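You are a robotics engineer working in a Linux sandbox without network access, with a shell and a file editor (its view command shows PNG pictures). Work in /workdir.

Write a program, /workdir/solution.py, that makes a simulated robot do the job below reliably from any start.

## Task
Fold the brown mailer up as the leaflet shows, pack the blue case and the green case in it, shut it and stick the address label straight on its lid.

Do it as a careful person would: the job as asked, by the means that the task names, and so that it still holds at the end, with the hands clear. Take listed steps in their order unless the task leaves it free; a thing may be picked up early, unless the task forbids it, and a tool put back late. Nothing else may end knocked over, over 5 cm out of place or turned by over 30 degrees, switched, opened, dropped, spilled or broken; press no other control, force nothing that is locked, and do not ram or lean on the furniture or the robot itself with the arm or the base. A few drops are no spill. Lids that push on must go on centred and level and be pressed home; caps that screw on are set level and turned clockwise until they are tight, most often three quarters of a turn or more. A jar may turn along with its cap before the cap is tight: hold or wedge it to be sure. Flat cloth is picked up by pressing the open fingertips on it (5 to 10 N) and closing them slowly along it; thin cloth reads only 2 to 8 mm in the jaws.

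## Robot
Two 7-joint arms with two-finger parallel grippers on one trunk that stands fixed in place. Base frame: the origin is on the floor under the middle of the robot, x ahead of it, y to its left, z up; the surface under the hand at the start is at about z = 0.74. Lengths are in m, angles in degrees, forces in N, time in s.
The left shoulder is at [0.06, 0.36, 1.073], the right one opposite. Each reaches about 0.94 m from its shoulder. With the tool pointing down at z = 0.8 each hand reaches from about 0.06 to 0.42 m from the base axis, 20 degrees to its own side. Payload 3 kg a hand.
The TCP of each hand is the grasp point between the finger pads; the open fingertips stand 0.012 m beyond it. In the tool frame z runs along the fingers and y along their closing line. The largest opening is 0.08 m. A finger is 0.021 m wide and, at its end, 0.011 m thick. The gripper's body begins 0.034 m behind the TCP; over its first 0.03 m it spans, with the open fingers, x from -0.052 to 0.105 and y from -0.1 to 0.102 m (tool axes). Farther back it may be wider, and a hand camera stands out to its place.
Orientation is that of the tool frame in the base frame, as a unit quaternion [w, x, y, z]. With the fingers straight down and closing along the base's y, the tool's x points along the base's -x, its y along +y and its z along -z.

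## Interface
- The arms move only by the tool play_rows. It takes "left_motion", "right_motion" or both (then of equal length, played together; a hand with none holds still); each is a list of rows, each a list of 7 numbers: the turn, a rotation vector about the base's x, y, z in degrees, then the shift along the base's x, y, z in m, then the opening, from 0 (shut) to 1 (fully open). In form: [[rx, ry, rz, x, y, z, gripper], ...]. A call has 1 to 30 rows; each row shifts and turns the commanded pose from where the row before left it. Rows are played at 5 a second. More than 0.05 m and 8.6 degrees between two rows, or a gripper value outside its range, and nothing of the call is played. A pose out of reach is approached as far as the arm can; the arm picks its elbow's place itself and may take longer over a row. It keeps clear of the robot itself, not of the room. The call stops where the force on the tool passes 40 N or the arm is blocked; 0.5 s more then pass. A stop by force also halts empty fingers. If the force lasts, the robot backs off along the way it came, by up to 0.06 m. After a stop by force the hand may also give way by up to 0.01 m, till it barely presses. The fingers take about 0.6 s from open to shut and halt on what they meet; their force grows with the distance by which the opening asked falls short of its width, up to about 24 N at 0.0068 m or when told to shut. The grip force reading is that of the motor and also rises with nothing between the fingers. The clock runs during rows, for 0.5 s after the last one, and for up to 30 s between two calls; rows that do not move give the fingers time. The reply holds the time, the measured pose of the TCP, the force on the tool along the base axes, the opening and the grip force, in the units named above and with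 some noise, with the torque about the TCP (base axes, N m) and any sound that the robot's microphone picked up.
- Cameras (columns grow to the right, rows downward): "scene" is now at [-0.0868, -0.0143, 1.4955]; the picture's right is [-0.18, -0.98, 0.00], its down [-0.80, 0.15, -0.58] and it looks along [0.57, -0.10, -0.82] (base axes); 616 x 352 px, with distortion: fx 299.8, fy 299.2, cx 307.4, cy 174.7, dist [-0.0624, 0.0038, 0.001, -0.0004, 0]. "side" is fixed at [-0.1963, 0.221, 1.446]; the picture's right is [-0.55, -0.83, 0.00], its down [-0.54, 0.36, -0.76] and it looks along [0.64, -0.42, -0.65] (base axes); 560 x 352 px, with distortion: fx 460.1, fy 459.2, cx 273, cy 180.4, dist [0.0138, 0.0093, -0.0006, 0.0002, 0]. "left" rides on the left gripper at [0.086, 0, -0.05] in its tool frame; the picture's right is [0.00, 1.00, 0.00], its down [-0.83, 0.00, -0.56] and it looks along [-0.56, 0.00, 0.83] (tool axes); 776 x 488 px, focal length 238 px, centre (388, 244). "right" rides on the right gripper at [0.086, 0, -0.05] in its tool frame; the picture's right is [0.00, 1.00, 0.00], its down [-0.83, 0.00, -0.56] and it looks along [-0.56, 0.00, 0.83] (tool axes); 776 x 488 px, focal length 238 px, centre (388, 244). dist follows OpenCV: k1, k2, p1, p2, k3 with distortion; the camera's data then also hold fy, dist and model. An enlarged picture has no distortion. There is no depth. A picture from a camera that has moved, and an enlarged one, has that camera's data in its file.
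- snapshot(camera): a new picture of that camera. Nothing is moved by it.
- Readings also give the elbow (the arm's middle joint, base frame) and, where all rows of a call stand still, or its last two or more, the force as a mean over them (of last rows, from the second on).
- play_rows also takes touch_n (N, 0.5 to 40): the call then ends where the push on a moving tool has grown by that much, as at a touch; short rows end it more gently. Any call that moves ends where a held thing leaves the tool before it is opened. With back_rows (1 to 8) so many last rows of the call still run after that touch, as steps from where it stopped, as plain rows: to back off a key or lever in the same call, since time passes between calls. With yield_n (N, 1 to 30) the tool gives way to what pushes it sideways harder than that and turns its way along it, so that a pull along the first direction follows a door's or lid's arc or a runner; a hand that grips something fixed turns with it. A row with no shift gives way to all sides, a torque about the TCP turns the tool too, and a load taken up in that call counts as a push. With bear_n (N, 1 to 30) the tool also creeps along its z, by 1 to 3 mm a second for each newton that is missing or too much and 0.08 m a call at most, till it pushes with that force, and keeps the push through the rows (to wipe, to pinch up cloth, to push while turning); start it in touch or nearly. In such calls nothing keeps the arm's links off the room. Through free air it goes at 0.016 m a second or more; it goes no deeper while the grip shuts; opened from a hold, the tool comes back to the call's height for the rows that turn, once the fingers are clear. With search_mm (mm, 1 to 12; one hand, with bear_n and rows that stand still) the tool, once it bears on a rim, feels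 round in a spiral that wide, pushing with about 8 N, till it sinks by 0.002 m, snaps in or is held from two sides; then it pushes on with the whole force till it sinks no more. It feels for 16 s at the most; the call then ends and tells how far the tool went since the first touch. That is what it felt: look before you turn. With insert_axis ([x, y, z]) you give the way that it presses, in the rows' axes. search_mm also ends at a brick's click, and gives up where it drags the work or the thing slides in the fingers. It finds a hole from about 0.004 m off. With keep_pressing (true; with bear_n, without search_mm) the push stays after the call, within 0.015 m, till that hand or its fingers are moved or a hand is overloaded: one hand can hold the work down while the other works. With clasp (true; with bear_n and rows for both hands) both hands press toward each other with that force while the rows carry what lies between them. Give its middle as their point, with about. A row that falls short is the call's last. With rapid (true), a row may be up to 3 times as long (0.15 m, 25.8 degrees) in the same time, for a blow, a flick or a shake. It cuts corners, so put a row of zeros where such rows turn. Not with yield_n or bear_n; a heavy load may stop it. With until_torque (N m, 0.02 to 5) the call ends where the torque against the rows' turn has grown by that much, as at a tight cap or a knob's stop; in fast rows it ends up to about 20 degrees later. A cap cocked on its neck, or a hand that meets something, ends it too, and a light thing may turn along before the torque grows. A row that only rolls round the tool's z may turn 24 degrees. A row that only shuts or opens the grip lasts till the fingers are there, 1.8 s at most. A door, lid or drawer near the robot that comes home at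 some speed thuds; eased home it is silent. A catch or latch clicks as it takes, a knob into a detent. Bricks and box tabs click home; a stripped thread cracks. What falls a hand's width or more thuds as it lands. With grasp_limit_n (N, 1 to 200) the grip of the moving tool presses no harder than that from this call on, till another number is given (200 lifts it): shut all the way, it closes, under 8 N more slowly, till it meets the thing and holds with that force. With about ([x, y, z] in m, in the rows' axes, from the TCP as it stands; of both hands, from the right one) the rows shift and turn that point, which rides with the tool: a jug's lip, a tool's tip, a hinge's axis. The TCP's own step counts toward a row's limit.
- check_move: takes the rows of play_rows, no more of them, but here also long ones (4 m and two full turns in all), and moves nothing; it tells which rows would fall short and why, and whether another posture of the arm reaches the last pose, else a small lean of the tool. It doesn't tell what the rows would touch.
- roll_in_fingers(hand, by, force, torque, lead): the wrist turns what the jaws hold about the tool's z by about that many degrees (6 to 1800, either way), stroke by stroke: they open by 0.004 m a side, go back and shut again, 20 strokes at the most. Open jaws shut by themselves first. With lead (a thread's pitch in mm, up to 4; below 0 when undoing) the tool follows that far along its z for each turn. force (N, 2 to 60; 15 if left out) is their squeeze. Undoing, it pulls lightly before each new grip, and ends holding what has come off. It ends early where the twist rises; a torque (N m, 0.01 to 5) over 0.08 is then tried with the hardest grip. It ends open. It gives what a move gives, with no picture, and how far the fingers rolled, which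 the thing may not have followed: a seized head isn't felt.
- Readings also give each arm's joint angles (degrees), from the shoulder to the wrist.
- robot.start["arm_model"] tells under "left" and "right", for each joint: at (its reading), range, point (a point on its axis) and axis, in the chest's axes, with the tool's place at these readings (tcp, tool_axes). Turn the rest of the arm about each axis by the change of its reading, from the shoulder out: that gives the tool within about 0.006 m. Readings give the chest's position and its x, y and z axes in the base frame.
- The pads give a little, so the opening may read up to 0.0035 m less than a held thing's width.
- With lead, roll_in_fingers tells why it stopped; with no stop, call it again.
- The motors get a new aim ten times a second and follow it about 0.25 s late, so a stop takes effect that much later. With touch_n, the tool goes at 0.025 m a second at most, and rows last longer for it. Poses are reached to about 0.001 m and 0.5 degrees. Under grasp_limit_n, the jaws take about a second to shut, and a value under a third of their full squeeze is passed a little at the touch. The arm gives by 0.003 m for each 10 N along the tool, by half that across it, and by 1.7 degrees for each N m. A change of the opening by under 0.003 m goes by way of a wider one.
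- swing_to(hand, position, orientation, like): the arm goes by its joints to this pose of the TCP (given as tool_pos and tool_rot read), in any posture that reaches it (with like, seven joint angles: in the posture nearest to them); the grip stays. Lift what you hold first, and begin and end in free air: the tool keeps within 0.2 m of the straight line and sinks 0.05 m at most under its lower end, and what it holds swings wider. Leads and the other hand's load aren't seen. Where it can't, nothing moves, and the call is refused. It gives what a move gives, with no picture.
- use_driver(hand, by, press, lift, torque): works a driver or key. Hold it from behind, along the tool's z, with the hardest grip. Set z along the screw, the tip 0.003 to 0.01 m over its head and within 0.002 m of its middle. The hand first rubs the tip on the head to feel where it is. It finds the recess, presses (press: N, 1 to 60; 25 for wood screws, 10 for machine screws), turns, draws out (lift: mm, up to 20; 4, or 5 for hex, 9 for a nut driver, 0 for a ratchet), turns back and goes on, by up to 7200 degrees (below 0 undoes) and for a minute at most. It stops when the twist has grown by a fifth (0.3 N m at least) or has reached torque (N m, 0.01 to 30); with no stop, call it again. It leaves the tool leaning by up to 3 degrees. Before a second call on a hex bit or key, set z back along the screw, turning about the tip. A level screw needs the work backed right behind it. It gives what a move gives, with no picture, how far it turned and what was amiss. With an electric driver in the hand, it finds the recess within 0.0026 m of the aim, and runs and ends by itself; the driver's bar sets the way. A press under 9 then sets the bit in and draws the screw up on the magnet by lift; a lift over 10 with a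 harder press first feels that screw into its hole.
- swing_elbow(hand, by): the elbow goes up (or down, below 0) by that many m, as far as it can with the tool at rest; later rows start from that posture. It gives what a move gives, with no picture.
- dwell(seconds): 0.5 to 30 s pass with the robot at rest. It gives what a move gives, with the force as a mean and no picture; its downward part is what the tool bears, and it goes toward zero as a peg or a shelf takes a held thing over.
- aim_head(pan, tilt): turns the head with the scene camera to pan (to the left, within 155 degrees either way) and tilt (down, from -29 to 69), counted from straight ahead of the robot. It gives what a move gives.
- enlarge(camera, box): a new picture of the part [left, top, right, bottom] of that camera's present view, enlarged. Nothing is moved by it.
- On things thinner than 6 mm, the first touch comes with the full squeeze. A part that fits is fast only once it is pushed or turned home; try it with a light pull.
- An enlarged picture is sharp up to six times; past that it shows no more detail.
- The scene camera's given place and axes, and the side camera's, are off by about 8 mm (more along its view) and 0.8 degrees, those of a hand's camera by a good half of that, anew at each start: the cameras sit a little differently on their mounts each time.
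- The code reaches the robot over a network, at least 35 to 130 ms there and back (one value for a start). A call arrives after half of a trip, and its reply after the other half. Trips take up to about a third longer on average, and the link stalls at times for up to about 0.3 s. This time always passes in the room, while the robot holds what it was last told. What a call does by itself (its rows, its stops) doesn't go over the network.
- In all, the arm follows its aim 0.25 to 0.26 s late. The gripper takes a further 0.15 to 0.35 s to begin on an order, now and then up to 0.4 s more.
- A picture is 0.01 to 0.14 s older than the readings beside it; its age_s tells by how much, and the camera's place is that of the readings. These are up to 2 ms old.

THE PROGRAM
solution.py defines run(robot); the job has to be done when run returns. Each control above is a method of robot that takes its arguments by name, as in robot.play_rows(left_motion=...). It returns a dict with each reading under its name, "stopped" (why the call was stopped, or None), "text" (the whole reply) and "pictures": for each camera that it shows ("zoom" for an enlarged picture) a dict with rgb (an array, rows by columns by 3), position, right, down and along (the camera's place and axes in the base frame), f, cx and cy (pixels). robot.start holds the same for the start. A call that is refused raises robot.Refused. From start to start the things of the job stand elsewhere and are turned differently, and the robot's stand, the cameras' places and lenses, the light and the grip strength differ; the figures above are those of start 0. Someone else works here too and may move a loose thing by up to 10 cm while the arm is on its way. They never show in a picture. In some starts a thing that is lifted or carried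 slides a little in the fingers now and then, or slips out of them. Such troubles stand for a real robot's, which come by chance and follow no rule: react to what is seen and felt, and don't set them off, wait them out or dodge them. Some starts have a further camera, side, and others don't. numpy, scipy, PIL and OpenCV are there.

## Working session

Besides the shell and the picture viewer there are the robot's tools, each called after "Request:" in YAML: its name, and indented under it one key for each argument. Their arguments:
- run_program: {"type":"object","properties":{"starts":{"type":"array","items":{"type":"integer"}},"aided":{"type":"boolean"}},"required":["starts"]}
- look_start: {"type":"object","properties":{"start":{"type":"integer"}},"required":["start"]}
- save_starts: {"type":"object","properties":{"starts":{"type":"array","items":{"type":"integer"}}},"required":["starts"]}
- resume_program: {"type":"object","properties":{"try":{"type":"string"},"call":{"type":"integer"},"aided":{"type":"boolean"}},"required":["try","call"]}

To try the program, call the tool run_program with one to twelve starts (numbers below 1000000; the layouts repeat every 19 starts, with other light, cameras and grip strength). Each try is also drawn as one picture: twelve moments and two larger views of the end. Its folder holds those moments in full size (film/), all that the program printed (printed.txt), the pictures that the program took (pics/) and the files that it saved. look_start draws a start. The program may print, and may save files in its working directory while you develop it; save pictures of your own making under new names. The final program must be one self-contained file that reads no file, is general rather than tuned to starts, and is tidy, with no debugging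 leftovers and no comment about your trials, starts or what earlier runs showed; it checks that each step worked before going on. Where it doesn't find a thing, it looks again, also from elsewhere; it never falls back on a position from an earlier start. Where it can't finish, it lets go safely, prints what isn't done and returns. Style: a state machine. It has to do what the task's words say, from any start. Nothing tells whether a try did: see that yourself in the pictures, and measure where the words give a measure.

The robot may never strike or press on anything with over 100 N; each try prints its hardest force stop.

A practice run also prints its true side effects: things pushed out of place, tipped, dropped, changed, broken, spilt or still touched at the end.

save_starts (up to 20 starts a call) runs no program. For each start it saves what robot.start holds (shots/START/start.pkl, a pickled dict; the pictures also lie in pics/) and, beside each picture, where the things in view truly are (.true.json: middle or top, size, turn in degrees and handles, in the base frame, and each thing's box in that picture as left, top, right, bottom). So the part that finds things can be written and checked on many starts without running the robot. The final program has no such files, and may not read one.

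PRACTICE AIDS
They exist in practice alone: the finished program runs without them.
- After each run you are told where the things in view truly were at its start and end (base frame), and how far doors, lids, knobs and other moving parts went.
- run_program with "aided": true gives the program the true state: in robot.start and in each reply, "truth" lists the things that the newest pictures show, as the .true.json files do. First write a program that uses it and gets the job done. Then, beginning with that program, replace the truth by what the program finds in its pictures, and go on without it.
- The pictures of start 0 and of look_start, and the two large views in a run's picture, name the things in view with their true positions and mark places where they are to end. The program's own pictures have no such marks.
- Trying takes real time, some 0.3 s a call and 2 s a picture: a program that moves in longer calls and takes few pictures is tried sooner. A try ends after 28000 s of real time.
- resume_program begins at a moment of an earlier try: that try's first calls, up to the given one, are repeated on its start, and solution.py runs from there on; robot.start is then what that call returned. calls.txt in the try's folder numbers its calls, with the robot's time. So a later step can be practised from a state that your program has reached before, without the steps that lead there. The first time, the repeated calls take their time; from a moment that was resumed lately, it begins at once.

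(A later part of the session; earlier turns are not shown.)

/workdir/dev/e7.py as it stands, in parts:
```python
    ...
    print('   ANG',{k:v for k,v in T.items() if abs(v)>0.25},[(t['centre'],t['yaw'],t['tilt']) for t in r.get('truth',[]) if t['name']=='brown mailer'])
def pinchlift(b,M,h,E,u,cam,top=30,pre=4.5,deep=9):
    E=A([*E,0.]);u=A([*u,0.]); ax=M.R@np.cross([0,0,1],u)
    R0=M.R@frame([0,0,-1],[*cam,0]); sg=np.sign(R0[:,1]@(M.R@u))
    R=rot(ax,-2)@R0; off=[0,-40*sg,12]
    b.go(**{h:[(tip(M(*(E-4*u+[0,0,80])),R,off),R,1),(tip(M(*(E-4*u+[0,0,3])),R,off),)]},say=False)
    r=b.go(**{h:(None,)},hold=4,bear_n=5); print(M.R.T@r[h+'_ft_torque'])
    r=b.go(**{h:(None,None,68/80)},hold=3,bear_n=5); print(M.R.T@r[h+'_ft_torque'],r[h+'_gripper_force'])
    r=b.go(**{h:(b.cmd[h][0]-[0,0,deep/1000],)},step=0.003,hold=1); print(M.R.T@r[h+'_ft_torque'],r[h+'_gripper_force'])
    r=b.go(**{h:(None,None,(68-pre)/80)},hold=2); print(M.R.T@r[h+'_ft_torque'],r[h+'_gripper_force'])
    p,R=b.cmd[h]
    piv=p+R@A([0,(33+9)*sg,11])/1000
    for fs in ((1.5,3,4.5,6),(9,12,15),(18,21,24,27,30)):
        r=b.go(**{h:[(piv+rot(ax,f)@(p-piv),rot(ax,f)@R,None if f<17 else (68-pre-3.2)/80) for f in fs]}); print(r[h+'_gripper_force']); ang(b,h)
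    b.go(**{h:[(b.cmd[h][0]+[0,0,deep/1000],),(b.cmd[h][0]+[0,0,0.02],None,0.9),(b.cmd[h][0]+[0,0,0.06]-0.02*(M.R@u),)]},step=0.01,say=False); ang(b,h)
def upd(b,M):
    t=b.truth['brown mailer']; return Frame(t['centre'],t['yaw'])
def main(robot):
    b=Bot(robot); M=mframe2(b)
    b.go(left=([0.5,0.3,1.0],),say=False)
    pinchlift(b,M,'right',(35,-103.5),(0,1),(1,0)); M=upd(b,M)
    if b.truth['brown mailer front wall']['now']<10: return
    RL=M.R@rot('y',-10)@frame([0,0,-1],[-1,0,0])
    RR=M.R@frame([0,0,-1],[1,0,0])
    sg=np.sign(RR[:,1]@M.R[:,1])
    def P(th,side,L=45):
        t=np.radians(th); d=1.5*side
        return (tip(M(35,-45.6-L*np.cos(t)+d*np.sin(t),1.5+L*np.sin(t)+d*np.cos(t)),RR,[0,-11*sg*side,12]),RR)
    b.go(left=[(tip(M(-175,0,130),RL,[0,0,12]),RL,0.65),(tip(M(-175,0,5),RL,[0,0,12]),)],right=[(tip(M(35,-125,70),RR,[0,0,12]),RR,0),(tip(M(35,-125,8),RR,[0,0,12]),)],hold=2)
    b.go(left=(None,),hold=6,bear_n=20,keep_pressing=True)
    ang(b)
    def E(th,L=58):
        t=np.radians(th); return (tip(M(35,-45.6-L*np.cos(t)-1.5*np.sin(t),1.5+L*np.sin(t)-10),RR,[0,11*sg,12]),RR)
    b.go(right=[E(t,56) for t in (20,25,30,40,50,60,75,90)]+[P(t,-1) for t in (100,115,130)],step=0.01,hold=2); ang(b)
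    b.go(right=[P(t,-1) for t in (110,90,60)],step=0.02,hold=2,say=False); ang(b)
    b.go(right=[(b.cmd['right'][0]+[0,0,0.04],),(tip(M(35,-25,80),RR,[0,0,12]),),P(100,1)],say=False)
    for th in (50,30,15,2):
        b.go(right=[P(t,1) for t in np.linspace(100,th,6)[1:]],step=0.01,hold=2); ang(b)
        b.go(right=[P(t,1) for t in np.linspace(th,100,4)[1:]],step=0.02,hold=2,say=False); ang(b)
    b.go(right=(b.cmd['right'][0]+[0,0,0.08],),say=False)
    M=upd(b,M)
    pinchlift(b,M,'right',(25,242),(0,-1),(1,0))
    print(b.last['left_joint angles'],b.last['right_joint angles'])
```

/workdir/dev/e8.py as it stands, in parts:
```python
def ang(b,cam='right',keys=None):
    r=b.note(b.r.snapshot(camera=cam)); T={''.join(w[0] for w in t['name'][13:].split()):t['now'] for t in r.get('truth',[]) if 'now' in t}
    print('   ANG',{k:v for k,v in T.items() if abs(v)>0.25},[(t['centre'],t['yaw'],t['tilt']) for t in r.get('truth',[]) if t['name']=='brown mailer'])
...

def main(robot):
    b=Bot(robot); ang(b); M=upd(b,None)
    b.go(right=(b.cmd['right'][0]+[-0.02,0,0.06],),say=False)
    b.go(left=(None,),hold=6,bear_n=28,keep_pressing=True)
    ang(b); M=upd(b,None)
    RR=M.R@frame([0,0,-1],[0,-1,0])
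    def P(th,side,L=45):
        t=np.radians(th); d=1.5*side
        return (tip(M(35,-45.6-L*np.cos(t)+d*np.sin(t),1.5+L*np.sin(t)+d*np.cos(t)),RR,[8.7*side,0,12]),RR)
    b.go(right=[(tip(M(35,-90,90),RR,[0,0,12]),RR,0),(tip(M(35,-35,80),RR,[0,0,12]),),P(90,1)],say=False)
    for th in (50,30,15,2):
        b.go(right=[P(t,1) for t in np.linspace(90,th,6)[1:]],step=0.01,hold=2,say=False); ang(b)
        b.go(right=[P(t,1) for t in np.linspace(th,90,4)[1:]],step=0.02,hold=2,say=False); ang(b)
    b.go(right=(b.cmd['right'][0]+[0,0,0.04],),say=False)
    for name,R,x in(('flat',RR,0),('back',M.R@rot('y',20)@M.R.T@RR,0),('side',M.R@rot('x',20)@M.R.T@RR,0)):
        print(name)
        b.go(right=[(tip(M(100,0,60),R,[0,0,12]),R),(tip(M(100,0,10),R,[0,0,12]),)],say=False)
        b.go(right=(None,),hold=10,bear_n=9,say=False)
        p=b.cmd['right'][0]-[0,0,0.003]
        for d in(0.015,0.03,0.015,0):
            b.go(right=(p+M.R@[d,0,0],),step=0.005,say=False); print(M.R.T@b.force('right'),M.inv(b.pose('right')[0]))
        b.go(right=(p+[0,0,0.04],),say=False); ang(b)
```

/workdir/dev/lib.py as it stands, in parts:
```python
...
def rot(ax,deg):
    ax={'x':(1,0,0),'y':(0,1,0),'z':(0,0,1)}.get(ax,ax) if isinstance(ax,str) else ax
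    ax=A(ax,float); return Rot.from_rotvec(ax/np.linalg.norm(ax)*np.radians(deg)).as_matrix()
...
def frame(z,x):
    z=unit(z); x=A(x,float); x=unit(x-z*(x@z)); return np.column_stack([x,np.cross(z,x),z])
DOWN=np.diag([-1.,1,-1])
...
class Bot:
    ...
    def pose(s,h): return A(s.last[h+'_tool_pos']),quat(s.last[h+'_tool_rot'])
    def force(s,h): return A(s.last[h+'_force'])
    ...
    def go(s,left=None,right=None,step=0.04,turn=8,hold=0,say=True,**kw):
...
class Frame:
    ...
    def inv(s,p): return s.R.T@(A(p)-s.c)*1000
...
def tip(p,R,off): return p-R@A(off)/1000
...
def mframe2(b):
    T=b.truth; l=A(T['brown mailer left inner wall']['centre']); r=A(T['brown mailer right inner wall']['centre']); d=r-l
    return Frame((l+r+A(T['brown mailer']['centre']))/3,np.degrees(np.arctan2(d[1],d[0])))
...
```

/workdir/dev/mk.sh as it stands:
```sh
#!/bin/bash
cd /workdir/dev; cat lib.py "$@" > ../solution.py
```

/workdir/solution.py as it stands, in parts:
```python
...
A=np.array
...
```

Request:
resume_program:
  try: "011_start18"
  call: 28
  aided: true

```text
start 18: the program ran to its end; ended at 67 s after 6 calls; force stops 1, the hardest at 40 N; side effects: order box back is still touched; picture: runs/018_start18/film.png
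truly, at the start (base frame, m): brown mailer middle [0.506, -0.101, 0.742], turned -84.0 degrees; case middle [0.502, 0.146, 0.748], turned 5.0 degrees; brown mailer inside top [0.51, -0.1, 0.743], turned -84.0 degrees; case middle [0.658, 0.142, 0.748], turned 80.0 degrees; address label middle [0.629, -0.439, 0.815], turned -58.0 degrees; brown mailer left inner wall middle [0.488, 0.075, 0.742], turned to -0.0 degrees (shut 90.0, open 0.0); brown mailer left back ear middle [0.568, 0.005, 0.742], turned to 0.0 degrees (shut 90.0, open 0.0); brown mailer left wall top middle [0.491, 0.043, 0.742], turned to -0.0 degrees (shut 90.0, open 0.0); brown mailer left lid wing middle [0.642, 0.006, 0.742], turned to -0.0 degrees (shut 90.0, open 0.0); guide pin middle [0.54, 0.365, 0.792], turned -90.0 degrees; brown mailer left outer wall middle [0.494, 0.011, 0.742], turned to -0.0 degrees (shut 90.0, open 0.0); guide pin middle [0.49, 0.365, 0.792], turned -90.0 degrees; brown mailer right inner wall middle [0.523, -0.276, 0.742], turned to -0.0 degrees (shut 90.0, open 0.0); label feeder middle [0.672, -0.413, 0.777], turned -58.0 degrees; brown mailer right wall top middle [0.52, -0.245, 0.742], turned to -0.0 degrees (shut 90.0, open 0.0); small black plate middle [0.655, 0.375, 0.76], turned -90.0 degrees
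truly, at the end (base frame, m): brown mailer middle [0.545, -0.108, 0.742], turned -71.0 degrees; case middle [0.502, 0.146, 0.748], turned 5.0 degrees; brown mailer inside top [0.549, -0.107, 0.743], turned -71.0 degrees; case middle [0.658, 0.142, 0.748], turned 80.0 degrees; address label middle [0.629, -0.439, 0.815], turned -58.0 degrees; brown mailer back wall middle [0.616, -0.083, 0.741], turned to -0.0 degrees (shut 90.0, open 0.0); brown mailer lid middle [0.684, -0.059, 0.741], turned to 0.1 degrees (shut 90.0, open 0.0); brown mailer front wall middle [0.49, -0.127, 0.767], turned to 63.0 degrees (shut 90.0, open 0.0); brown mailer left back ear middle [0.581, 0.01, 0.742], turned to 0.5 degrees (shut 90.0, open 0.0); brown mailer right front ear middle [0.524, -0.221, 0.766], turned to 0.0 degrees (shut 90.0, open 0.0); brown mailer left lid wing middle [0.653, 0.028, 0.742], turned to 1.3 degrees (shut 90.0, open 0.0); brown mailer right back ear middle [0.647, -0.178, 0.742], turned to 0.2 degrees (shut 90.0, open 0.0); brown mailer left outer wall middle [0.508, -0.002, 0.742], turned to 0.0 degrees (shut 90.0, open 0.0); brown mailer right outer wall middle [0.583, -0.214, 0.742], turned to 0.0 degrees (shut 90.0, open 0.0); brown mailer right lid wing middle [0.715, -0.147, 0.742], turned to 0.2 degrees (shut 90.0, open 0.0); brown mailer tuck flap middle [0.75, -0.036, 0.742], turned to 0.1 degrees (shut 90.0, open 0.0)
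truly, parts that move: brown mailer left inner wall turns from 90 (shut) to 0 (open) degrees: -0 at the start, -0 to -0 on the way, -0 at the end; brown mailer left back ear turns from 90 (shut) to 0 (open) degrees: 0 at the start, 0 to 0 on the way, 0 at the end; brown mailer left wall top turns from 90 (shut) to 0 (open) degrees: -0 at the start, -0 to -0 on the way, -0 at the end; brown mailer left lid wing turns from 90 (shut) to 0 (open) degrees: -0 at the start, -0 to -0 on the way, -0 at the end; brown mailer left outer wall turns from 90 (shut) to 0 (open) degrees: -0 at the start, -0 to -0 on the way, -0 at the end; brown mailer right inner wall turns from 90 (shut) to 0 (open) degrees: -0 at the start, -0 to -0 on the way, -0 at the end; brown mailer right wall top turns from 90 (shut) to 0 (open) degrees: -0 at the start, -0 to -0 on the way, -0 at the end; brown mailer front wall turns from 90 (shut) to 0 (open) degrees: 65.9 at the start, 65.9 to 65.9 on the way, 65.9 at the end
   ANG {'fw': 63.0, 'lbe': 0.5, 'llw': 1.3} [([0.547, -0.108, 0.742], -71.0, 0)]
t=64.0 l p[ 0.6131 -0.0641  0.7585] e[-1.   0.5 -1. ] a1.2 F[ 8.9  3.2 27.4] w0.0800 ['stops so far: 1, the hardest at 40 N']
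   ANG {'lbe': 0.5, 'llw': 1.3, 'fw': 63.0} [([0.546, -0.108, 0.742], -71.0, 0)]
['left_joint angles: [27.1, 72.2, 10.3, 48.4, 9.7, 85.2, 35.7]', 'right_joint angles: [-97.2, -31.3, 125.3, 134.2, 46.0, 35.9, -26.4]', 'right hand out of reach, approached as far as the arm can: row 7 (row 7: the arm would meet the other arm; short by 0.009 m and 0.0 degrees)']
ABORT
```

```bash
cd /workdir; python - <<'E'
s=open('dev/e7.py').read()
s=s[:s.index('def main')]+'''
def main(robot):
    b=Bot(robot); M=mframe2(b)
    RL=M.R@rot('y',-15)@frame([0,0,-1],[-1,0,0])
    RR=M.R@frame([0,0,-1],[1,0,0])
    b.go(left=[(tip(M(-150,0,130),RL,[0,0,12]),RL,0.8),(tip(M(-150,0,7),RL,[0,0,12]),)],right=(tip(M(100,0,100),RR,[0,0,12]),RR,0),hold=2,say=False)
    b.go(left=(None,),hold=8,bear_n=28,keep_pressing=True)
    for name,R,x,y in(('flat',RR,100,0),('back',M.R@rot('x',20)@M.R.T@RR,100,0),('side',M.R@rot('y',20)@M.R.T@RR,100,0),('table',RR,150,-80)):
        print(name)
        b.go(right=[(tip(M(x,y,40),R,[0,0,12]),R),(tip(M(x,y,8 if name!='table' else 3),R,[0,0,12]),)],say=False)
        b.go(right=(None,),hold=8,bear_n=6,say=False)
        p=b.cmd['right'][0]-[0,0,0.003]
        for d in(0.015,0.03,0.015,0):
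            b.go(right=(p+M.R@[d,0,0],),step=0.005,say=False); print((M.R.T@b.force('right')).round(1),M.inv(b.pose('right')[0]).round(1),(M.R.T@b.force('left')).round(1))
        b.go(right=(p+[0,0,0.04],),say=False); ang(b)
'''
open('dev/e8.py','w').write(s)
E
dev/mk.sh e8.py
```

```text
(no output)
```

Request:
run_program:
  starts: [8]

```text
start 8: the program crashed; ended at 0 s after 0 calls; force stops 0; side effects: none; picture: runs/019_start8/film.png
truly, at the start (base frame, m): brown mailer middle [0.528, -0.121, 0.741], turned -104.0 degrees; case middle [0.734, 0.2, 0.748], turned 80.0 degrees; brown mailer inside top [0.532, -0.122, 0.743], turned -104.0 degrees; case middle [0.669, 0.064, 0.748], turned -111.0 degrees; address label middle [0.65, -0.473, 0.815], turned -63.0 degrees; brown mailer left inner wall middle [0.571, 0.051, 0.741], turned to -0.0 degrees (shut 90.0, open 0.0); guide pin middle [0.54, 0.315, 0.792], turned -90.0 degrees; brown mailer left wall top middle [0.563, 0.02, 0.741], turned to -0.0 degrees (shut 90.0, open 0.0); small black plate middle [0.655, 0.325, 0.76], turned -90.0 degrees; guide pin middle [0.49, 0.315, 0.792], turned -90.0 degrees; brown mailer left outer wall middle [0.555, -0.011, 0.741], turned to -0.0 degrees (shut 90.0, open 0.0); brown mailer left back ear middle [0.623, -0.042, 0.741], turned to 0.0 degrees (shut 90.0, open 0.0); pin block middle [0.515, 0.315, 0.752], turned -90.0 degrees; brown mailer right inner wall middle [0.486, -0.292, 0.741], turned to -0.0 degrees (shut 90.0, open 0.0); brown mailer right wall top middle [0.494, -0.261, 0.741], turned to -0.0 degrees (shut 90.0, open 0.0); brown mailer right back ear middle [0.575, -0.235, 0.741], turned to 0.0 degrees (shut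 90.0, open 0.0)
truly, at the end (base frame, m): brown mailer middle [0.528, -0.121, 0.741], turned -104.0 degrees; case middle [0.734, 0.2, 0.748], turned 80.0 degrees; brown mailer inside top [0.532, -0.122, 0.743], turned -104.0 degrees; case middle [0.669, 0.064, 0.748], turned -111.0 degrees; address label middle [0.65, -0.473, 0.815], turned -63.0 degrees; brown mailer left inner wall middle [0.571, 0.051, 0.741], turned to -0.0 degrees (shut 90.0, open 0.0); guide pin middle [0.54, 0.315, 0.792], turned -90.0 degrees; brown mailer left wall top middle [0.563, 0.02, 0.741], turned to -0.0 degrees (shut 90.0, open 0.0); small black plate middle [0.655, 0.325, 0.76], turned -90.0 degrees; guide pin middle [0.49, 0.315, 0.792], turned -90.0 degrees; brown mailer left outer wall middle [0.555, -0.011, 0.741], turned to -0.0 degrees (shut 90.0, open 0.0); brown mailer left back ear middle [0.623, -0.042, 0.741], turned to 0.0 degrees (shut 90.0, open 0.0); pin block middle [0.515, 0.315, 0.752], turned -90.0 degrees; brown mailer right inner wall middle [0.486, -0.292, 0.741], turned to -0.0 degrees (shut 90.0, open 0.0); brown mailer right wall top middle [0.494, -0.261, 0.741], turned to -0.0 degrees (shut 90.0, open 0.0); brown mailer right back ear middle [0.575, -0.235, 0.741], turned to 0.0 degrees (shut 90.0, open 0.0)
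truly, parts that move: brown mailer left inner wall turns from 90 (shut) to 0 (open) degrees: -0 at the start, -0 to -0 on the way, -0 at the end; brown mailer left wall top turns from 90 (shut) to 0 (open) degrees: -0 at the start, -0 to -0 on the way, -0 at the end; brown mailer left outer wall turns from 90 (shut) to 0 (open) degrees: -0 at the start, -0 to -0 on the way, -0 at the end; brown mailer left back ear turns from 90 (shut) to 0 (open) degrees: 0 at the start, 0 to 0 on the way, 0 at the end; brown mailer right inner wall turns from 90 (shut) to 0 (open) degrees: -0 at the start, -0 to -0 on the way, -0 at the end; brown mailer right wall top turns from 90 (shut) to 0 (open) degrees: -0 at the start, -0 to -0 on the way, -0 at the end; brown mailer right back ear turns from 90 (shut) to 0 (open) degrees: 0 at the start, 0 to 0 on the way, 0 at the end
Traceback (most recent call last):
  File "solution.py", line 84, in run
    try: main(robot)
         ~~~~^^^^^^^
  File "solution.py", line 112, in main
    b=Bot(robot); M=mframe2(b)
                    ~~~~~~~^^^
  File "solution.py", line 87, in mframe2
    T=b.truth; l=A(T['brown mailer left inner wall']['centre']); r=A(T['brown mailer right inner wall']['centre']); d=r-l
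                   ~^^^^^^^^^^^^^^^^^^^^^^^^^^^^^^^^
KeyError: 'brown mailer left inner wall'
```

Request:
run_program:
  starts: [8]
  aided: true

```text
start 8: the program crashed; ended at 0 s after 0 calls; force stops 0; side effects: none; picture: runs/020_start8/film.png
truly, at the start (base frame, m): brown mailer middle [0.528, -0.121, 0.741], turned -104.0 degrees; case middle [0.734, 0.2, 0.748], turned 80.0 degrees; brown mailer inside top [0.532, -0.122, 0.743], turned -104.0 degrees; case middle [0.669, 0.064, 0.748], turned -111.0 degrees; address label middle [0.65, -0.473, 0.815], turned -63.0 degrees; brown mailer left inner wall middle [0.571, 0.051, 0.741], turned to -0.0 degrees (shut 90.0, open 0.0); guide pin middle [0.54, 0.315, 0.792], turned -90.0 degrees; brown mailer left wall top middle [0.563, 0.02, 0.741], turned to -0.0 degrees (shut 90.0, open 0.0); small black plate middle [0.655, 0.325, 0.76], turned -90.0 degrees; guide pin middle [0.49, 0.315, 0.792], turned -90.0 degrees; brown mailer left outer wall middle [0.555, -0.011, 0.741], turned to -0.0 degrees (shut 90.0, open 0.0); brown mailer left back ear middle [0.623, -0.042, 0.741], turned to 0.0 degrees (shut 90.0, open 0.0); pin block middle [0.515, 0.315, 0.752], turned -90.0 degrees; brown mailer right inner wall middle [0.486, -0.292, 0.741], turned to -0.0 degrees (shut 90.0, open 0.0); brown mailer right wall top middle [0.494, -0.261, 0.741], turned to -0.0 degrees (shut 90.0, open 0.0); brown mailer right back ear middle [0.575, -0.235, 0.741], turned to 0.0 degrees (shut 90.0, open 0.0)
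truly, at the end (base frame, m): brown mailer middle [0.528, -0.121, 0.741], turned -104.0 degrees; case middle [0.734, 0.2, 0.748], turned 80.0 degrees; brown mailer inside top [0.532, -0.122, 0.743], turned -104.0 degrees; case middle [0.669, 0.064, 0.748], turned -111.0 degrees; address label middle [0.65, -0.473, 0.815], turned -63.0 degrees; brown mailer left inner wall middle [0.571, 0.051, 0.741], turned to -0.0 degrees (shut 90.0, open 0.0); guide pin middle [0.54, 0.315, 0.792], turned -90.0 degrees; brown mailer left wall top middle [0.563, 0.02, 0.741], turned to -0.0 degrees (shut 90.0, open 0.0); small black plate middle [0.655, 0.325, 0.76], turned -90.0 degrees; guide pin middle [0.49, 0.315, 0.792], turned -90.0 degrees; brown mailer left outer wall middle [0.555, -0.011, 0.741], turned to -0.0 degrees (shut 90.0, open 0.0); brown mailer left back ear middle [0.623, -0.042, 0.741], turned to 0.0 degrees (shut 90.0, open 0.0); pin block middle [0.515, 0.315, 0.752], turned -90.0 degrees; brown mailer right inner wall middle [0.486, -0.292, 0.741], turned to -0.0 degrees (shut 90.0, open 0.0); brown mailer right wall top middle [0.494, -0.261, 0.741], turned to -0.0 degrees (shut 90.0, open 0.0); brown mailer right back ear middle [0.575, -0.235, 0.741], turned to 0.0 degrees (shut 90.0, open 0.0)
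truly, parts that move: brown mailer left inner wall turns from 90 (shut) to 0 (open) degrees: -0 at the start, -0 to -0 on the way, -0 at the end; brown mailer left wall top turns from 90 (shut) to 0 (open) degrees: -0 at the start, -0 to -0 on the way, -0 at the end; brown mailer left outer wall turns from 90 (shut) to 0 (open) degrees: -0 at the start, -0 to -0 on the way, -0 at the end; brown mailer left back ear turns from 90 (shut) to 0 (open) degrees: 0 at the start, 0 to 0 on the way, 0 at the end; brown mailer right inner wall turns from 90 (shut) to 0 (open) degrees: -0 at the start, -0 to -0 on the way, -0 at the end; brown mailer right wall top turns from 90 (shut) to 0 (open) degrees: -0 at the start, -0 to -0 on the way, -0 at the end; brown mailer right back ear turns from 90 (shut) to 0 (open) degrees: 0 at the start, 0 to 0 on the way, 0 at the end
Traceback (most recent call last):
  File "solution.py", line 84, in run
    try: main(robot)
         ~~~~^^^^^^^
  File "solution.py", line 115, in main
    b.go(left=[(tip(M(-150,0,130),RL,[0,0,12]),RL,0.8),(tip(M(-150,0,7),RL,[0,0,12]),)],right=(tip(M(100,0,100),RR,[0,0,12]),RR,0),hold=2,say=False)
    ~~~~^^^^^^^^^^^^^^^^^^^^^^^^^^^^^^^^^^^^^^^^^^^^^^^^^^^^^^^^^^^^^^^^^^^^^^^^^^^^^^^^^^^^^^^^^^^^^^^^^^^^^^^^^^^^^^^^^^^^^^^^^^^^^^^^^^^^^^^^^^^^
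  File "solution.py", line 43, in go
    cnt=np.max([c for _,c in seg.values()],0)
ValueError: setting an array element with a sequence. The requested array has an inhomogeneous shape after 1 dimensions. The detected shape was (2,) + inhomogeneous part.
```

```bash
cd /workdir; cat > dev/stub.py <<'E'
import pickle,json,runpy,sys,numpy as np,io,contextlib
from scipy.spatial.transform import Rotation as Rot
class R:
    class Refused(Exception): pass
    def __init__(s,n=8):
        s.start=pickle.load(open(f'/workdir/shots/{n}/start.pkl','rb')); s.start['truth']=json.load(open(f'/workdir/shots/{n}/pics/000_scene.true.json'))['things']; s.s=dict(s.start); s.s['text']=''; s.n=0
    def play_rows(s,**k):
        s.n+=1; s.s=dict(s.s)
        for h in('left','right'):
            rows=k.get(h+'_motion',[]); assert len(rows)<=30
            for r in rows:
                assert np.linalg.norm(r[:3])<=8.6 and np.linalg.norm(r[3:6])<=0.05 and 0<=r[6]<=1,r
                s.s[h+'_tool_pos']=np.array(s.s[h+'_tool_pos'])+r[3:6]; q=s.s[h+'_tool_rot']
                q=(Rot.from_rotvec(r[:3],degrees=True)*Rot.from_quat([*q[1:],q[0]])).as_quat(); s.s[h+'_tool_rot']=[q[3],*q[:3]]; s.s[h+'_gripper_width']=r[6]*.08
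        return s.s
    def __getattr__(s,n): return lambda **k:s.s
r=R()
with contextlib.redirect_stdout(io.StringIO()): runpy.run_path('/workdir/solution.py')['run'](r)
print('stub ok',r.n)
E
sed -i "s/right=(tip(M(100,0,100),RR,\[0,0,12\]),RR,0),hold=2/right=[(tip(M(100,0,100),RR,[0,0,12]),RR,0),(None,)],hold=2/" dev/e8.py; dev/mk.sh e8.py; python dev/stub.py
```

```text
stub ok 30
```

Request:
run_program:
  starts: [8]
  aided: true

```text
start 8: the program ran to its end; ended at 47 s after 34 calls; force stops 5, the hardest at 40 N; side effects: order box left inner is still touched; picture: runs/021_start8/film.png
truly, at the start (base frame, m): brown mailer middle [0.528, -0.121, 0.741], turned -104.0 degrees; case middle [0.734, 0.2, 0.748], turned 80.0 degrees; brown mailer inside top [0.532, -0.122, 0.743], turned -104.0 degrees; case middle [0.669, 0.064, 0.748], turned -111.0 degrees; address label middle [0.65, -0.473, 0.815], turned -63.0 degrees; brown mailer left inner wall middle [0.571, 0.051, 0.741], turned to -0.0 degrees (shut 90.0, open 0.0); guide pin middle [0.54, 0.315, 0.792], turned -90.0 degrees; brown mailer left wall top middle [0.563, 0.02, 0.741], turned to -0.0 degrees (shut 90.0, open 0.0); small black plate middle [0.655, 0.325, 0.76], turned -90.0 degrees; guide pin middle [0.49, 0.315, 0.792], turned -90.0 degrees; brown mailer left outer wall middle [0.555, -0.011, 0.741], turned to -0.0 degrees (shut 90.0, open 0.0); brown mailer left back ear middle [0.623, -0.042, 0.741], turned to 0.0 degrees (shut 90.0, open 0.0); pin block middle [0.515, 0.315, 0.752], turned -90.0 degrees; brown mailer right inner wall middle [0.486, -0.292, 0.741], turned to -0.0 degrees (shut 90.0, open 0.0); brown mailer right wall top middle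 [0.494, -0.261, 0.741], turned to -0.0 degrees (shut 90.0, open 0.0); brown mailer right back ear middle [0.575, -0.235, 0.741], turned to 0.0 degrees (shut 90.0, open 0.0)
truly, at the end (base frame, m): brown mailer middle [0.532, -0.124, 0.742], turned -104.0 degrees; case middle [0.734, 0.2, 0.748], turned 80.0 degrees; brown mailer inside top [0.536, -0.125, 0.743], turned -104.0 degrees; case middle [0.669, 0.064, 0.748], turned -111.0 degrees; address label middle [0.65, -0.473, 0.815], turned -63.0 degrees; brown mailer left wall top middle [0.566, 0.017, 0.742], turned to -0.1 degrees (shut 90.0, open 0.0); brown mailer left inner wall middle [0.574, 0.047, 0.742], turned to 0.1 degrees (shut 90.0, open 0.0); brown mailer left outer wall middle [0.558, -0.015, 0.742], turned to -0.0 degrees (shut 90.0, open 0.0); brown mailer right front ear middle [0.437, -0.203, 0.742], turned to 0.2 degrees (shut 90.0, open 0.0); brown mailer left front ear middle [0.485, -0.01, 0.742], turned to -0.0 degrees (shut 90.0, open 0.0); brown mailer left back ear middle [0.626, -0.045, 0.742], turned to 0.0 degrees (shut 90.0, open 0.0); brown mailer right wall top middle [0.497, -0.265, 0.742], turned to 1.0 degrees (shut 90.0, open 0.0); brown mailer right inner wall middle [0.49, -0.295, 0.742], turned to -0.0 degrees (shut 90.0, open 0.0); brown mailer right outer wall middle [0.505, -0.233, 0.742], turned to 0.0 degrees (shut 90.0, open 0.0); brown mailer front wall middle [0.46, -0.106, 0.742], turned to 0.0 degrees (shut 90.0, open 0.0); brown mailer left lid wing middle [0.697, -0.069, 0.742], turned to -0.0 degrees (shut 90.0, open 0.0)
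truly, parts that move: brown mailer left inner wall turns from 90 (shut) to 0 (open) degrees: -0 at the start, -0 to -0 on the way, -0 at the end; brown mailer left wall top turns from 90 (shut) to 0 (open) degrees: -0 at the start, -0 to -0 on the way, -0 at the end; brown mailer left outer wall turns from 90 (shut) to 0 (open) degrees: -0 at the start, -0 to -0 on the way, -0 at the end; brown mailer left back ear turns from 90 (shut) to 0 (open) degrees: 0 at the start, 0 to 0 on the way, 0 at the end; brown mailer right inner wall turns from 90 (shut) to 0 (open) degrees: -0 at the start, -0 to -0 on the way, -0 at the end; brown mailer right wall top turns from 90 (shut) to 0 (open) degrees: -0 at the start, -0 to -0 on the way, -0 at the end; brown mailer right back ear turns from 90 (shut) to 0 (open) degrees: 0 at the start, 0 to 0 on the way, 0 at the end; brown mailer left wall top turns from 90 (shut) to 0 (open) degrees: -0.5 at the start, -0.5 to -0.5 on the way, -0.5 at the end
t=7.1 l p[0.5642 0.0277 0.7561] e[-1.  -0.2 -2.5] a0.5 F[-5.8  7.5 27.1] w0.0640 
flat
[-8.8 -1.2 11.9] [110.1   0.   15. ] [-1.7 -5.5 28.5]
[-9.4 -1.1 12.7] [125.2   0.1  14.4] [-1.1 -4.2 27.6]
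[11.5 -0.7 15.5] [119.5   0.9  15.4] [-1.9 -4.5 28.8]
[13.8 -0.5 18.4] [103.6   2.5  14.2] [-2.7 -3.4 28.4]
   ANG {'lwt': -0.9, 'liw': 1.4, 'low': -0.6, 'rwt': 0.5} [([0.531, -0.123, 0.742], -104.0, 0)]
back
[-9.7  0.5  9.7] [106.9  -3.5  16. ] [-3.7 -2.4 27.6]
[-10.5  -1.3   9.9] [121.5  -3.7  16.5] [-2.5 -1.5 27.7]
[15.3 -2.4 15.8] [119.7  -4.5  16.5] [-3.3 -2.5 27. ]
[15.9  1.2 15.7] [105.   -3.2  15.8] [-2.7 -2.  26.7]
   ANG {'lwt': -0.8, 'liw': 1.2, 'low': -0.4, 'rwt': 0.5} [([0.531, -0.124, 0.742], -104.0, 0)]
side
[-7.9 -0.  11.5] [112.3  -1.2  18.6] [-2.4 -3.  27.6]
[-10.8  -1.1  15.1] [127.4   0.   17.6] [-0.7 -0.8 27.3]
[10.  -1.7 14.1] [117.8   0.9  17.5] [-2.4 -3.2 29.1]
t=37.2 r p[ 0.4995 -0.2344  0.7567] e[ -3.4 -14.8   2.8] a0.5 F[-0.8 -0.8  1.3] w0.0001 ['stops so far: 1, the hardest at 40 N', 'stopped in row 3 (right hand): the force on the tool passed its limit at 40 N (the readings are from after the']
[ 1.  -0.6  1.3] [117.3  -0.6  16.7] [-1.2 -0.3  4.8]
   ANG {'lwt': -0.9, 'liw': 0.8, 'rwt': 1.0} [([0.531, -0.124, 0.742], -104.0, 0)]
table
t=41.4 r p[ 0.4163 -0.2471  0.753 ] e[ 1.7 -0.1 -2. ] a0.3 F[-0.2 -0.3  0.5] w0.0001 ['stops so far: 2, the hardest at 40 N', 'stopped in row 5 (right hand): the force on the tool passed its limit at 40 N (the readings are from after the']
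[-7.  -0.2  5.3] [162.5 -78.   12.6] [0.5 0.1 0.5]
t=43.9 r p[ 0.411  -0.2629  0.7525] e[ 1.9 13.3  2.5] a0.2 F[0.2 0.  0.2] w0.0001 ['stops so far: 3, the hardest at 40 N', 'stopped in row 2 (right hand): the force on the tool passed its limit at 40 N (the readings are from after the']
[-0.   0.2  0.2] [166.3 -79.7  12.5] [-0.3  0.2 -0.5]
t=45.0 r p[ 0.4127 -0.2628  0.7518] e[ 0.  -1.1  1.8] a0.0 F[-0.3  0.4  0.6] w0.0001 ['stops so far: 4, the hardest at 40 N', 'stopped in row 1 (right hand): the force on the tool passed its limit at 40 N (the readings are from after the']
[-0.3 -0.4  0.6] [165.8 -78.   11.8] [0.4 0.4 0.6]
t=46.0 r p[ 0.4128 -0.2587  0.7522] e[ -3.5 -11.6   2.2] a0.1 F[ 0.1 -0.3  0.3] w0.0001 ['stops so far: 5, the hardest at 40 N', 'stopped in row 3 (right hand): the force on the tool passed its limit at 40 N (the readings are from after the']
[0.3 0.2 0.3] [161.8 -78.9  12.2] [0.6 1.2 0.5]
   ANG {'rwt': 1.0} [([0.532, -0.124, 0.742], -104.0, 0)]
```

```bash
cd /workdir
python - <<'E'
s=open('dev/e7.py').read()
a=s.index('def pinchlift'); c=s.index('def upd')
s=s[:a]+'''def pinchlift(b,M,h,E,u,cam,S=14,deep=7):
    E=A([*E,0.]);u=A([*u,0.]); ax=M.R@np.cross([0,0,1],u)
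    R0=M.R@frame([0,0,-1],[*cam,0]); sg=np.sign(R0[:,1]@(M.R@u))
    R=rot(ax,-2)@R0; off=[0,-40*sg,12]
    def show(r): print('  F',(M.R.T@r[h+'_force']).round(1),'T',(M.R.T@r[h+'_ft_torque']).round(2),'w',r[h+'_gripper_width'],r[h+'_gripper_force'],'t',r['clock'])
    b.go(**{h:[(tip(M(*(E-4*u+[0,0,80])),R,off),R,1),(tip(M(*(E-4*u+[0,0,3])),R,off),)]},say=False,grasp_limit_n=S)
    show(b.go(**{h:(None,)},hold=4,bear_n=4,say=False))
    show(b.go(**{h:(None,None,71/80)},hold=3,bear_n=4,say=False))
    show(b.go(**{h:(b.cmd[h][0]-[0,0,deep/1000],)},step=0.003,hold=1,say=False))
    show(b.go(**{h:(None,None,0)},hold=2,say=False))
    p,R=b.cmd[h]; w=b.last[h+'_gripper_width']*500
    piv=p+R@A([0,(w+9)*sg,11])/1000
    for fs in ((1.5,3,4.5,6),(9,12,15),(18,21,24,27,30)):
        show(b.go(**{h:[(piv+rot(ax,f)@(p-piv)-[0,0,f*0.00006],rot(ax,f)@R) for f in fs]},say=False)); ang(b,h)
    w=b.last[h+'_gripper_width']
    b.go(**{h:(None,None,(w+0.001)/0.08)},say=False,grasp_limit_n=200)
    b.go(**{h:[(b.cmd[h][0]+[0,0,0.01],),(b.cmd[h][0]+[0,0,0.02],None,1),(b.cmd[h][0]+[0,0,0.06]-0.02*(M.R@u),)]},step=0.01,say=False); ang(b,h)
'''+s[c:]
open('dev/e7.py','w').write(s)
E
dev/mk.sh e7.py; sed -i "s/if b.truth\['brown mailer front wall'\]\['now'\]<10/if b.truth.get('brown mailer front wall',{'now':20})['now']<10/" dev/e7.py; dev/mk.sh e7.py; python dev/stub.py
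```

```text
stub ok 35
```

Request:
run_program:
  starts: [8]
  aided: true

```text
start 8: the program ran to its end; ended at 25 s after 15 calls; force stops 1, the hardest at 40 N; side effects: none; picture: runs/022_start8/film.png
truly, at the start (base frame, m): brown mailer middle [0.528, -0.121, 0.741], turned -104.0 degrees; case middle [0.734, 0.2, 0.748], turned 80.0 degrees; brown mailer inside top [0.532, -0.122, 0.743], turned -104.0 degrees; case middle [0.669, 0.064, 0.748], turned -111.0 degrees; address label middle [0.65, -0.473, 0.815], turned -63.0 degrees; brown mailer left inner wall middle [0.571, 0.051, 0.741], turned to -0.0 degrees (shut 90.0, open 0.0); guide pin middle [0.54, 0.315, 0.792], turned -90.0 degrees; brown mailer left wall top middle [0.563, 0.02, 0.741], turned to -0.0 degrees (shut 90.0, open 0.0); small black plate middle [0.655, 0.325, 0.76], turned -90.0 degrees; guide pin middle [0.49, 0.315, 0.792], turned -90.0 degrees; brown mailer left outer wall middle [0.555, -0.011, 0.741], turned to -0.0 degrees (shut 90.0, open 0.0); brown mailer left back ear middle [0.623, -0.042, 0.741], turned to 0.0 degrees (shut 90.0, open 0.0); pin block middle [0.515, 0.315, 0.752], turned -90.0 degrees; brown mailer right inner wall middle [0.486, -0.292, 0.741], turned to -0.0 degrees (shut 90.0, open 0.0); brown mailer right wall top middle [0.494, -0.261, 0.741], turned to -0.0 degrees (shut 90.0, open 0.0); brown mailer right back ear middle [0.575, -0.235, 0.741], turned to 0.0 degrees (shut 90.0, open 0.0)
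truly, at the end (base frame, m): brown mailer middle [0.52, -0.116, 0.742], turned -104.0 degrees; case middle [0.734, 0.2, 0.748], turned 80.0 degrees; brown mailer inside top [0.524, -0.117, 0.743], turned -104.0 degrees; case middle [0.669, 0.064, 0.748], turned -111.0 degrees; address label middle [0.65, -0.473, 0.815], turned -63.0 degrees; brown mailer front wall middle [0.448, -0.098, 0.742], turned to 0.7 degrees (shut 90.0, open 0.0); brown mailer right front ear middle [0.425, -0.195, 0.742], turned to 0.1 degrees (shut 90.0, open 0.0); brown mailer right outer wall middle [0.493, -0.225, 0.742], turned to 0.0 degrees (shut 90.0, open 0.0); brown mailer right wall top middle [0.485, -0.257, 0.742], turned to -0.0 degrees (shut 90.0, open 0.0); brown mailer left front ear middle [0.473, -0.002, 0.742], turned to 0.0 degrees (shut 90.0, open 0.0); brown mailer back wall middle [0.593, -0.134, 0.742], turned to -0.0 degrees (shut 90.0, open 0.0); brown mailer right back ear middle [0.567, -0.23, 0.742], turned to 0.1 degrees (shut 90.0, open 0.0); brown mailer right inner wall middle [0.478, -0.287, 0.742], turned to -0.0 degrees (shut 90.0, open 0.0); brown mailer left outer wall middle [0.547, -0.007, 0.742], turned to 0.1 degrees (shut 90.0, open 0.0); guide pin middle [0.49, 0.315, 0.792], turned -90.0 degrees; brown mailer left wall top middle [0.555, 0.024, 0.742], turned to -0.0 degrees (shut 90.0, open 0.0)
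truly, parts that move: brown mailer left inner wall turns from 90 (shut) to 0 (open) degrees: -0 at the start, -0 to -0 on the way, -0 at the end; brown mailer left wall top turns from 90 (shut) to 0 (open) degrees: -0 at the start, -0 to -0 on the way, -0 at the end; brown mailer left outer wall turns from 90 (shut) to 0 (open) degrees: -0 at the start, -0 to -0 on the way, 0 at the end; brown mailer left back ear turns from 90 (shut) to 0 (open) degrees: 0 at the start, 0 to 0 on the way, 0 at the end; brown mailer right inner wall turns from 90 (shut) to 0 (open) degrees: -0 at the start, -0 to -0 on the way, -0 at the end; brown mailer right wall top turns from 90 (shut) to 0 (open) degrees: -0 at the start, -0 to -0 on the way, -0 at the end; brown mailer right back ear turns from 90 (shut) to 0 (open) degrees: 0 at the start, 0 to 0 on the way, 0 at the end; brown mailer right outer wall turns from 90 (shut) to 0 (open) degrees: -0 at the start, -0 to -0 on the way, -0 at the end
  F [ 1.2 -0.8  5.7] T [-0.08  0.    0.01] w 0.0802 0.2 t 6.6
  F [ 1.3 -0.3  6.2] T [-0.04  0.    0.02] w 0.0712 1.9 t 8.6
  F [ 5.4 -4.5 22.2] T [-0.18 -0.07  0.05] w 0.0712 2.0 t 10.1
  F [ 1.8 -6.9 22.2] T [-0.08 -0.04  0.18] w 0.0683 12.2 t 16.6
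t=17.7 r p[ 0.456  -0.1399  0.7542] e[-1.2 -1.   3.1] a5.7 F[-0.2  1.2  1. ] w0.0656 ['stops so far: 1, the hardest at 40 N', 'stopped in row 3 (right hand): the force on the tool passed its limit at 40 N (the readings are from after the']
  F [-1.1 -0.5  1. ] T [ 0.01 -0.01  0.05] w 0.0656 0.1 t 17.7
   ANG {'fw': 0.7} [([0.533, -0.122, 0.741], -104.0, 0)]
  F [-0.6  2.7 11.1] T [0.44 0.1  0.03] w 0.0534 0.1 t 19.5
   ANG {'fw': 0.7} [([0.529, -0.119, 0.741], -104.0, 0)]
  F [-1.3  0.5 -0.6] T [ 0.01 -0.07  0.02] w 0.0261 0.0 t 21.3
   ANG {'fw': 0.7, 'lbe': 0.3} [([0.52, -0.116, 0.742], -104.0, 0)]
   ANG {'fw': 0.7} [([0.52, -0.116, 0.742], -104.0, 0)]
```

```bash
cd /workdir; python - <<'E'
s=open('dev/e7.py').read()
a=s.index('def pinchlift')
s=s[:a]+'''
def upd(b,M):
    t=b.truth['brown mailer']; return Frame(t['centre'],t['yaw'])
def show(r,M,h): print('  F',(M.R.T@r[h+'_force']).round(1),'T',(M.R.T@r[h+'_ft_torque']).round(2),'p',M.inv(r[h+'_tool_pos']).round(1),'w',r[h+'_gripper_width'],r[h+'_gripper_force'],'t',r['clock'])
def pinchlift(b,M,h,E,u,cam,S=13,N=18):
    E=A([*E,0.]);u=A([*u,0.]); ax=M.R@np.cross([0,0,1],u)
    R0=M.R@frame([0,0,-1],[*cam,0]); sg=np.sign(R0[:,1]@(M.R@u))
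    R=rot(ax,-2)@R0; off=[0,-40*sg,12]
    def go(w,**k): show(b.go(**{h:w},say=False,**k),M,h)
    b.go(**{h:[(tip(M(*(E-4*u+[0,0,80])),R,off),R,1),(tip(M(*(E-4*u+[0,0,3])),R,off),)]},say=False,grasp_limit_n=S)
    go((None,),hold=4,bear_n=4)
    go((None,None,72/80),hold=2,bear_n=4)
    go((None,),hold=3,bear_n=N)
    go((None,None,0),hold=2,bear_n=N)
    for fs in ((1,2,3,4.5,6),(2,4,6,8,10),(2,4,6,8,10,12,14)):
        p,R=b.cmd[h]; w=b.last[h+'_gripper_width']*500
        piv=p+R@A([0,(w+9)*sg,11])/1000
        go([(piv+rot(ax,f)@(p-piv),rot(ax,f)@R) for f in fs],bear_n=N); ang(b,h)
    w=b.last[h+'_gripper_width']
    go((b.cmd[h][0]+[0,0,0.002],None,(w+0.001)/0.08),grasp_limit_n=200)
    b.go(**{h:[(b.cmd[h][0]+[0,0,0.01],),(b.cmd[h][0]+[0,0,0.02],None,1),(b.cmd[h][0]+[0,0,0.06]-0.02*(M.R@u),)]},step=0.01,say=False); ang(b,h)
def main(robot):
    b=Bot(robot); M=mframe2(b)
    b.go(left=([0.5,0.3,1.0],),say=False)
    pinchlift(b,M,'right',(35,-103.5),(0,1),(1,0)); M=upd(b,M)
    b.go(right=([0.6,-0.3,0.95],DOWN),say=False)
    # two hands on the right flap
    RL=M.R@rot('y',-10)@frame([0,0,-1],[-1,0,0])
    RR=M.R@rot('y',3)@frame([0,0,-1],[0,-1,0]); sg=np.sign(RR[:,1]@M.R[:,0]); off=[0,40*sg,12]
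    b.go(left=[(tip(M(-40,10,130),RL,[0,0,12]),RL,0.5),(tip(M(-40,10,6),RL,[0,0,12]),)],right=[(tip(M(212,22,60),RR,off),RR,1),(tip(M(212,22,3),RR,off),)],say=False,hold=1)
    b.go(left=(None,),hold=5,bear_n=22,keep_pressing=True)
    def go(w,**k): show(b.go(right=w,say=False,**k),M,'right')
    go((None,),hold=4,bear_n=3)
    go((b.cmd['right'][0]+[0,0,0.0005],),hold=6,bear_n=8,insert_axis=list(-M.R[:,0]))
    for dz in (2,4,8,10,10):
        go((b.cmd['right'][0]+[0,0,dz/1000],),step=0.002,bear_n=8,insert_axis=list(-M.R[:,0])); ang(b)
    go((b.cmd['right'][0]+M.R@[0.03,0,0.02],)); ang(b)
'''
open('dev/e9.py','w').write(s)
E
dev/mk.sh e9.py; python dev/stub.py
```

```text
stub ok 22
```

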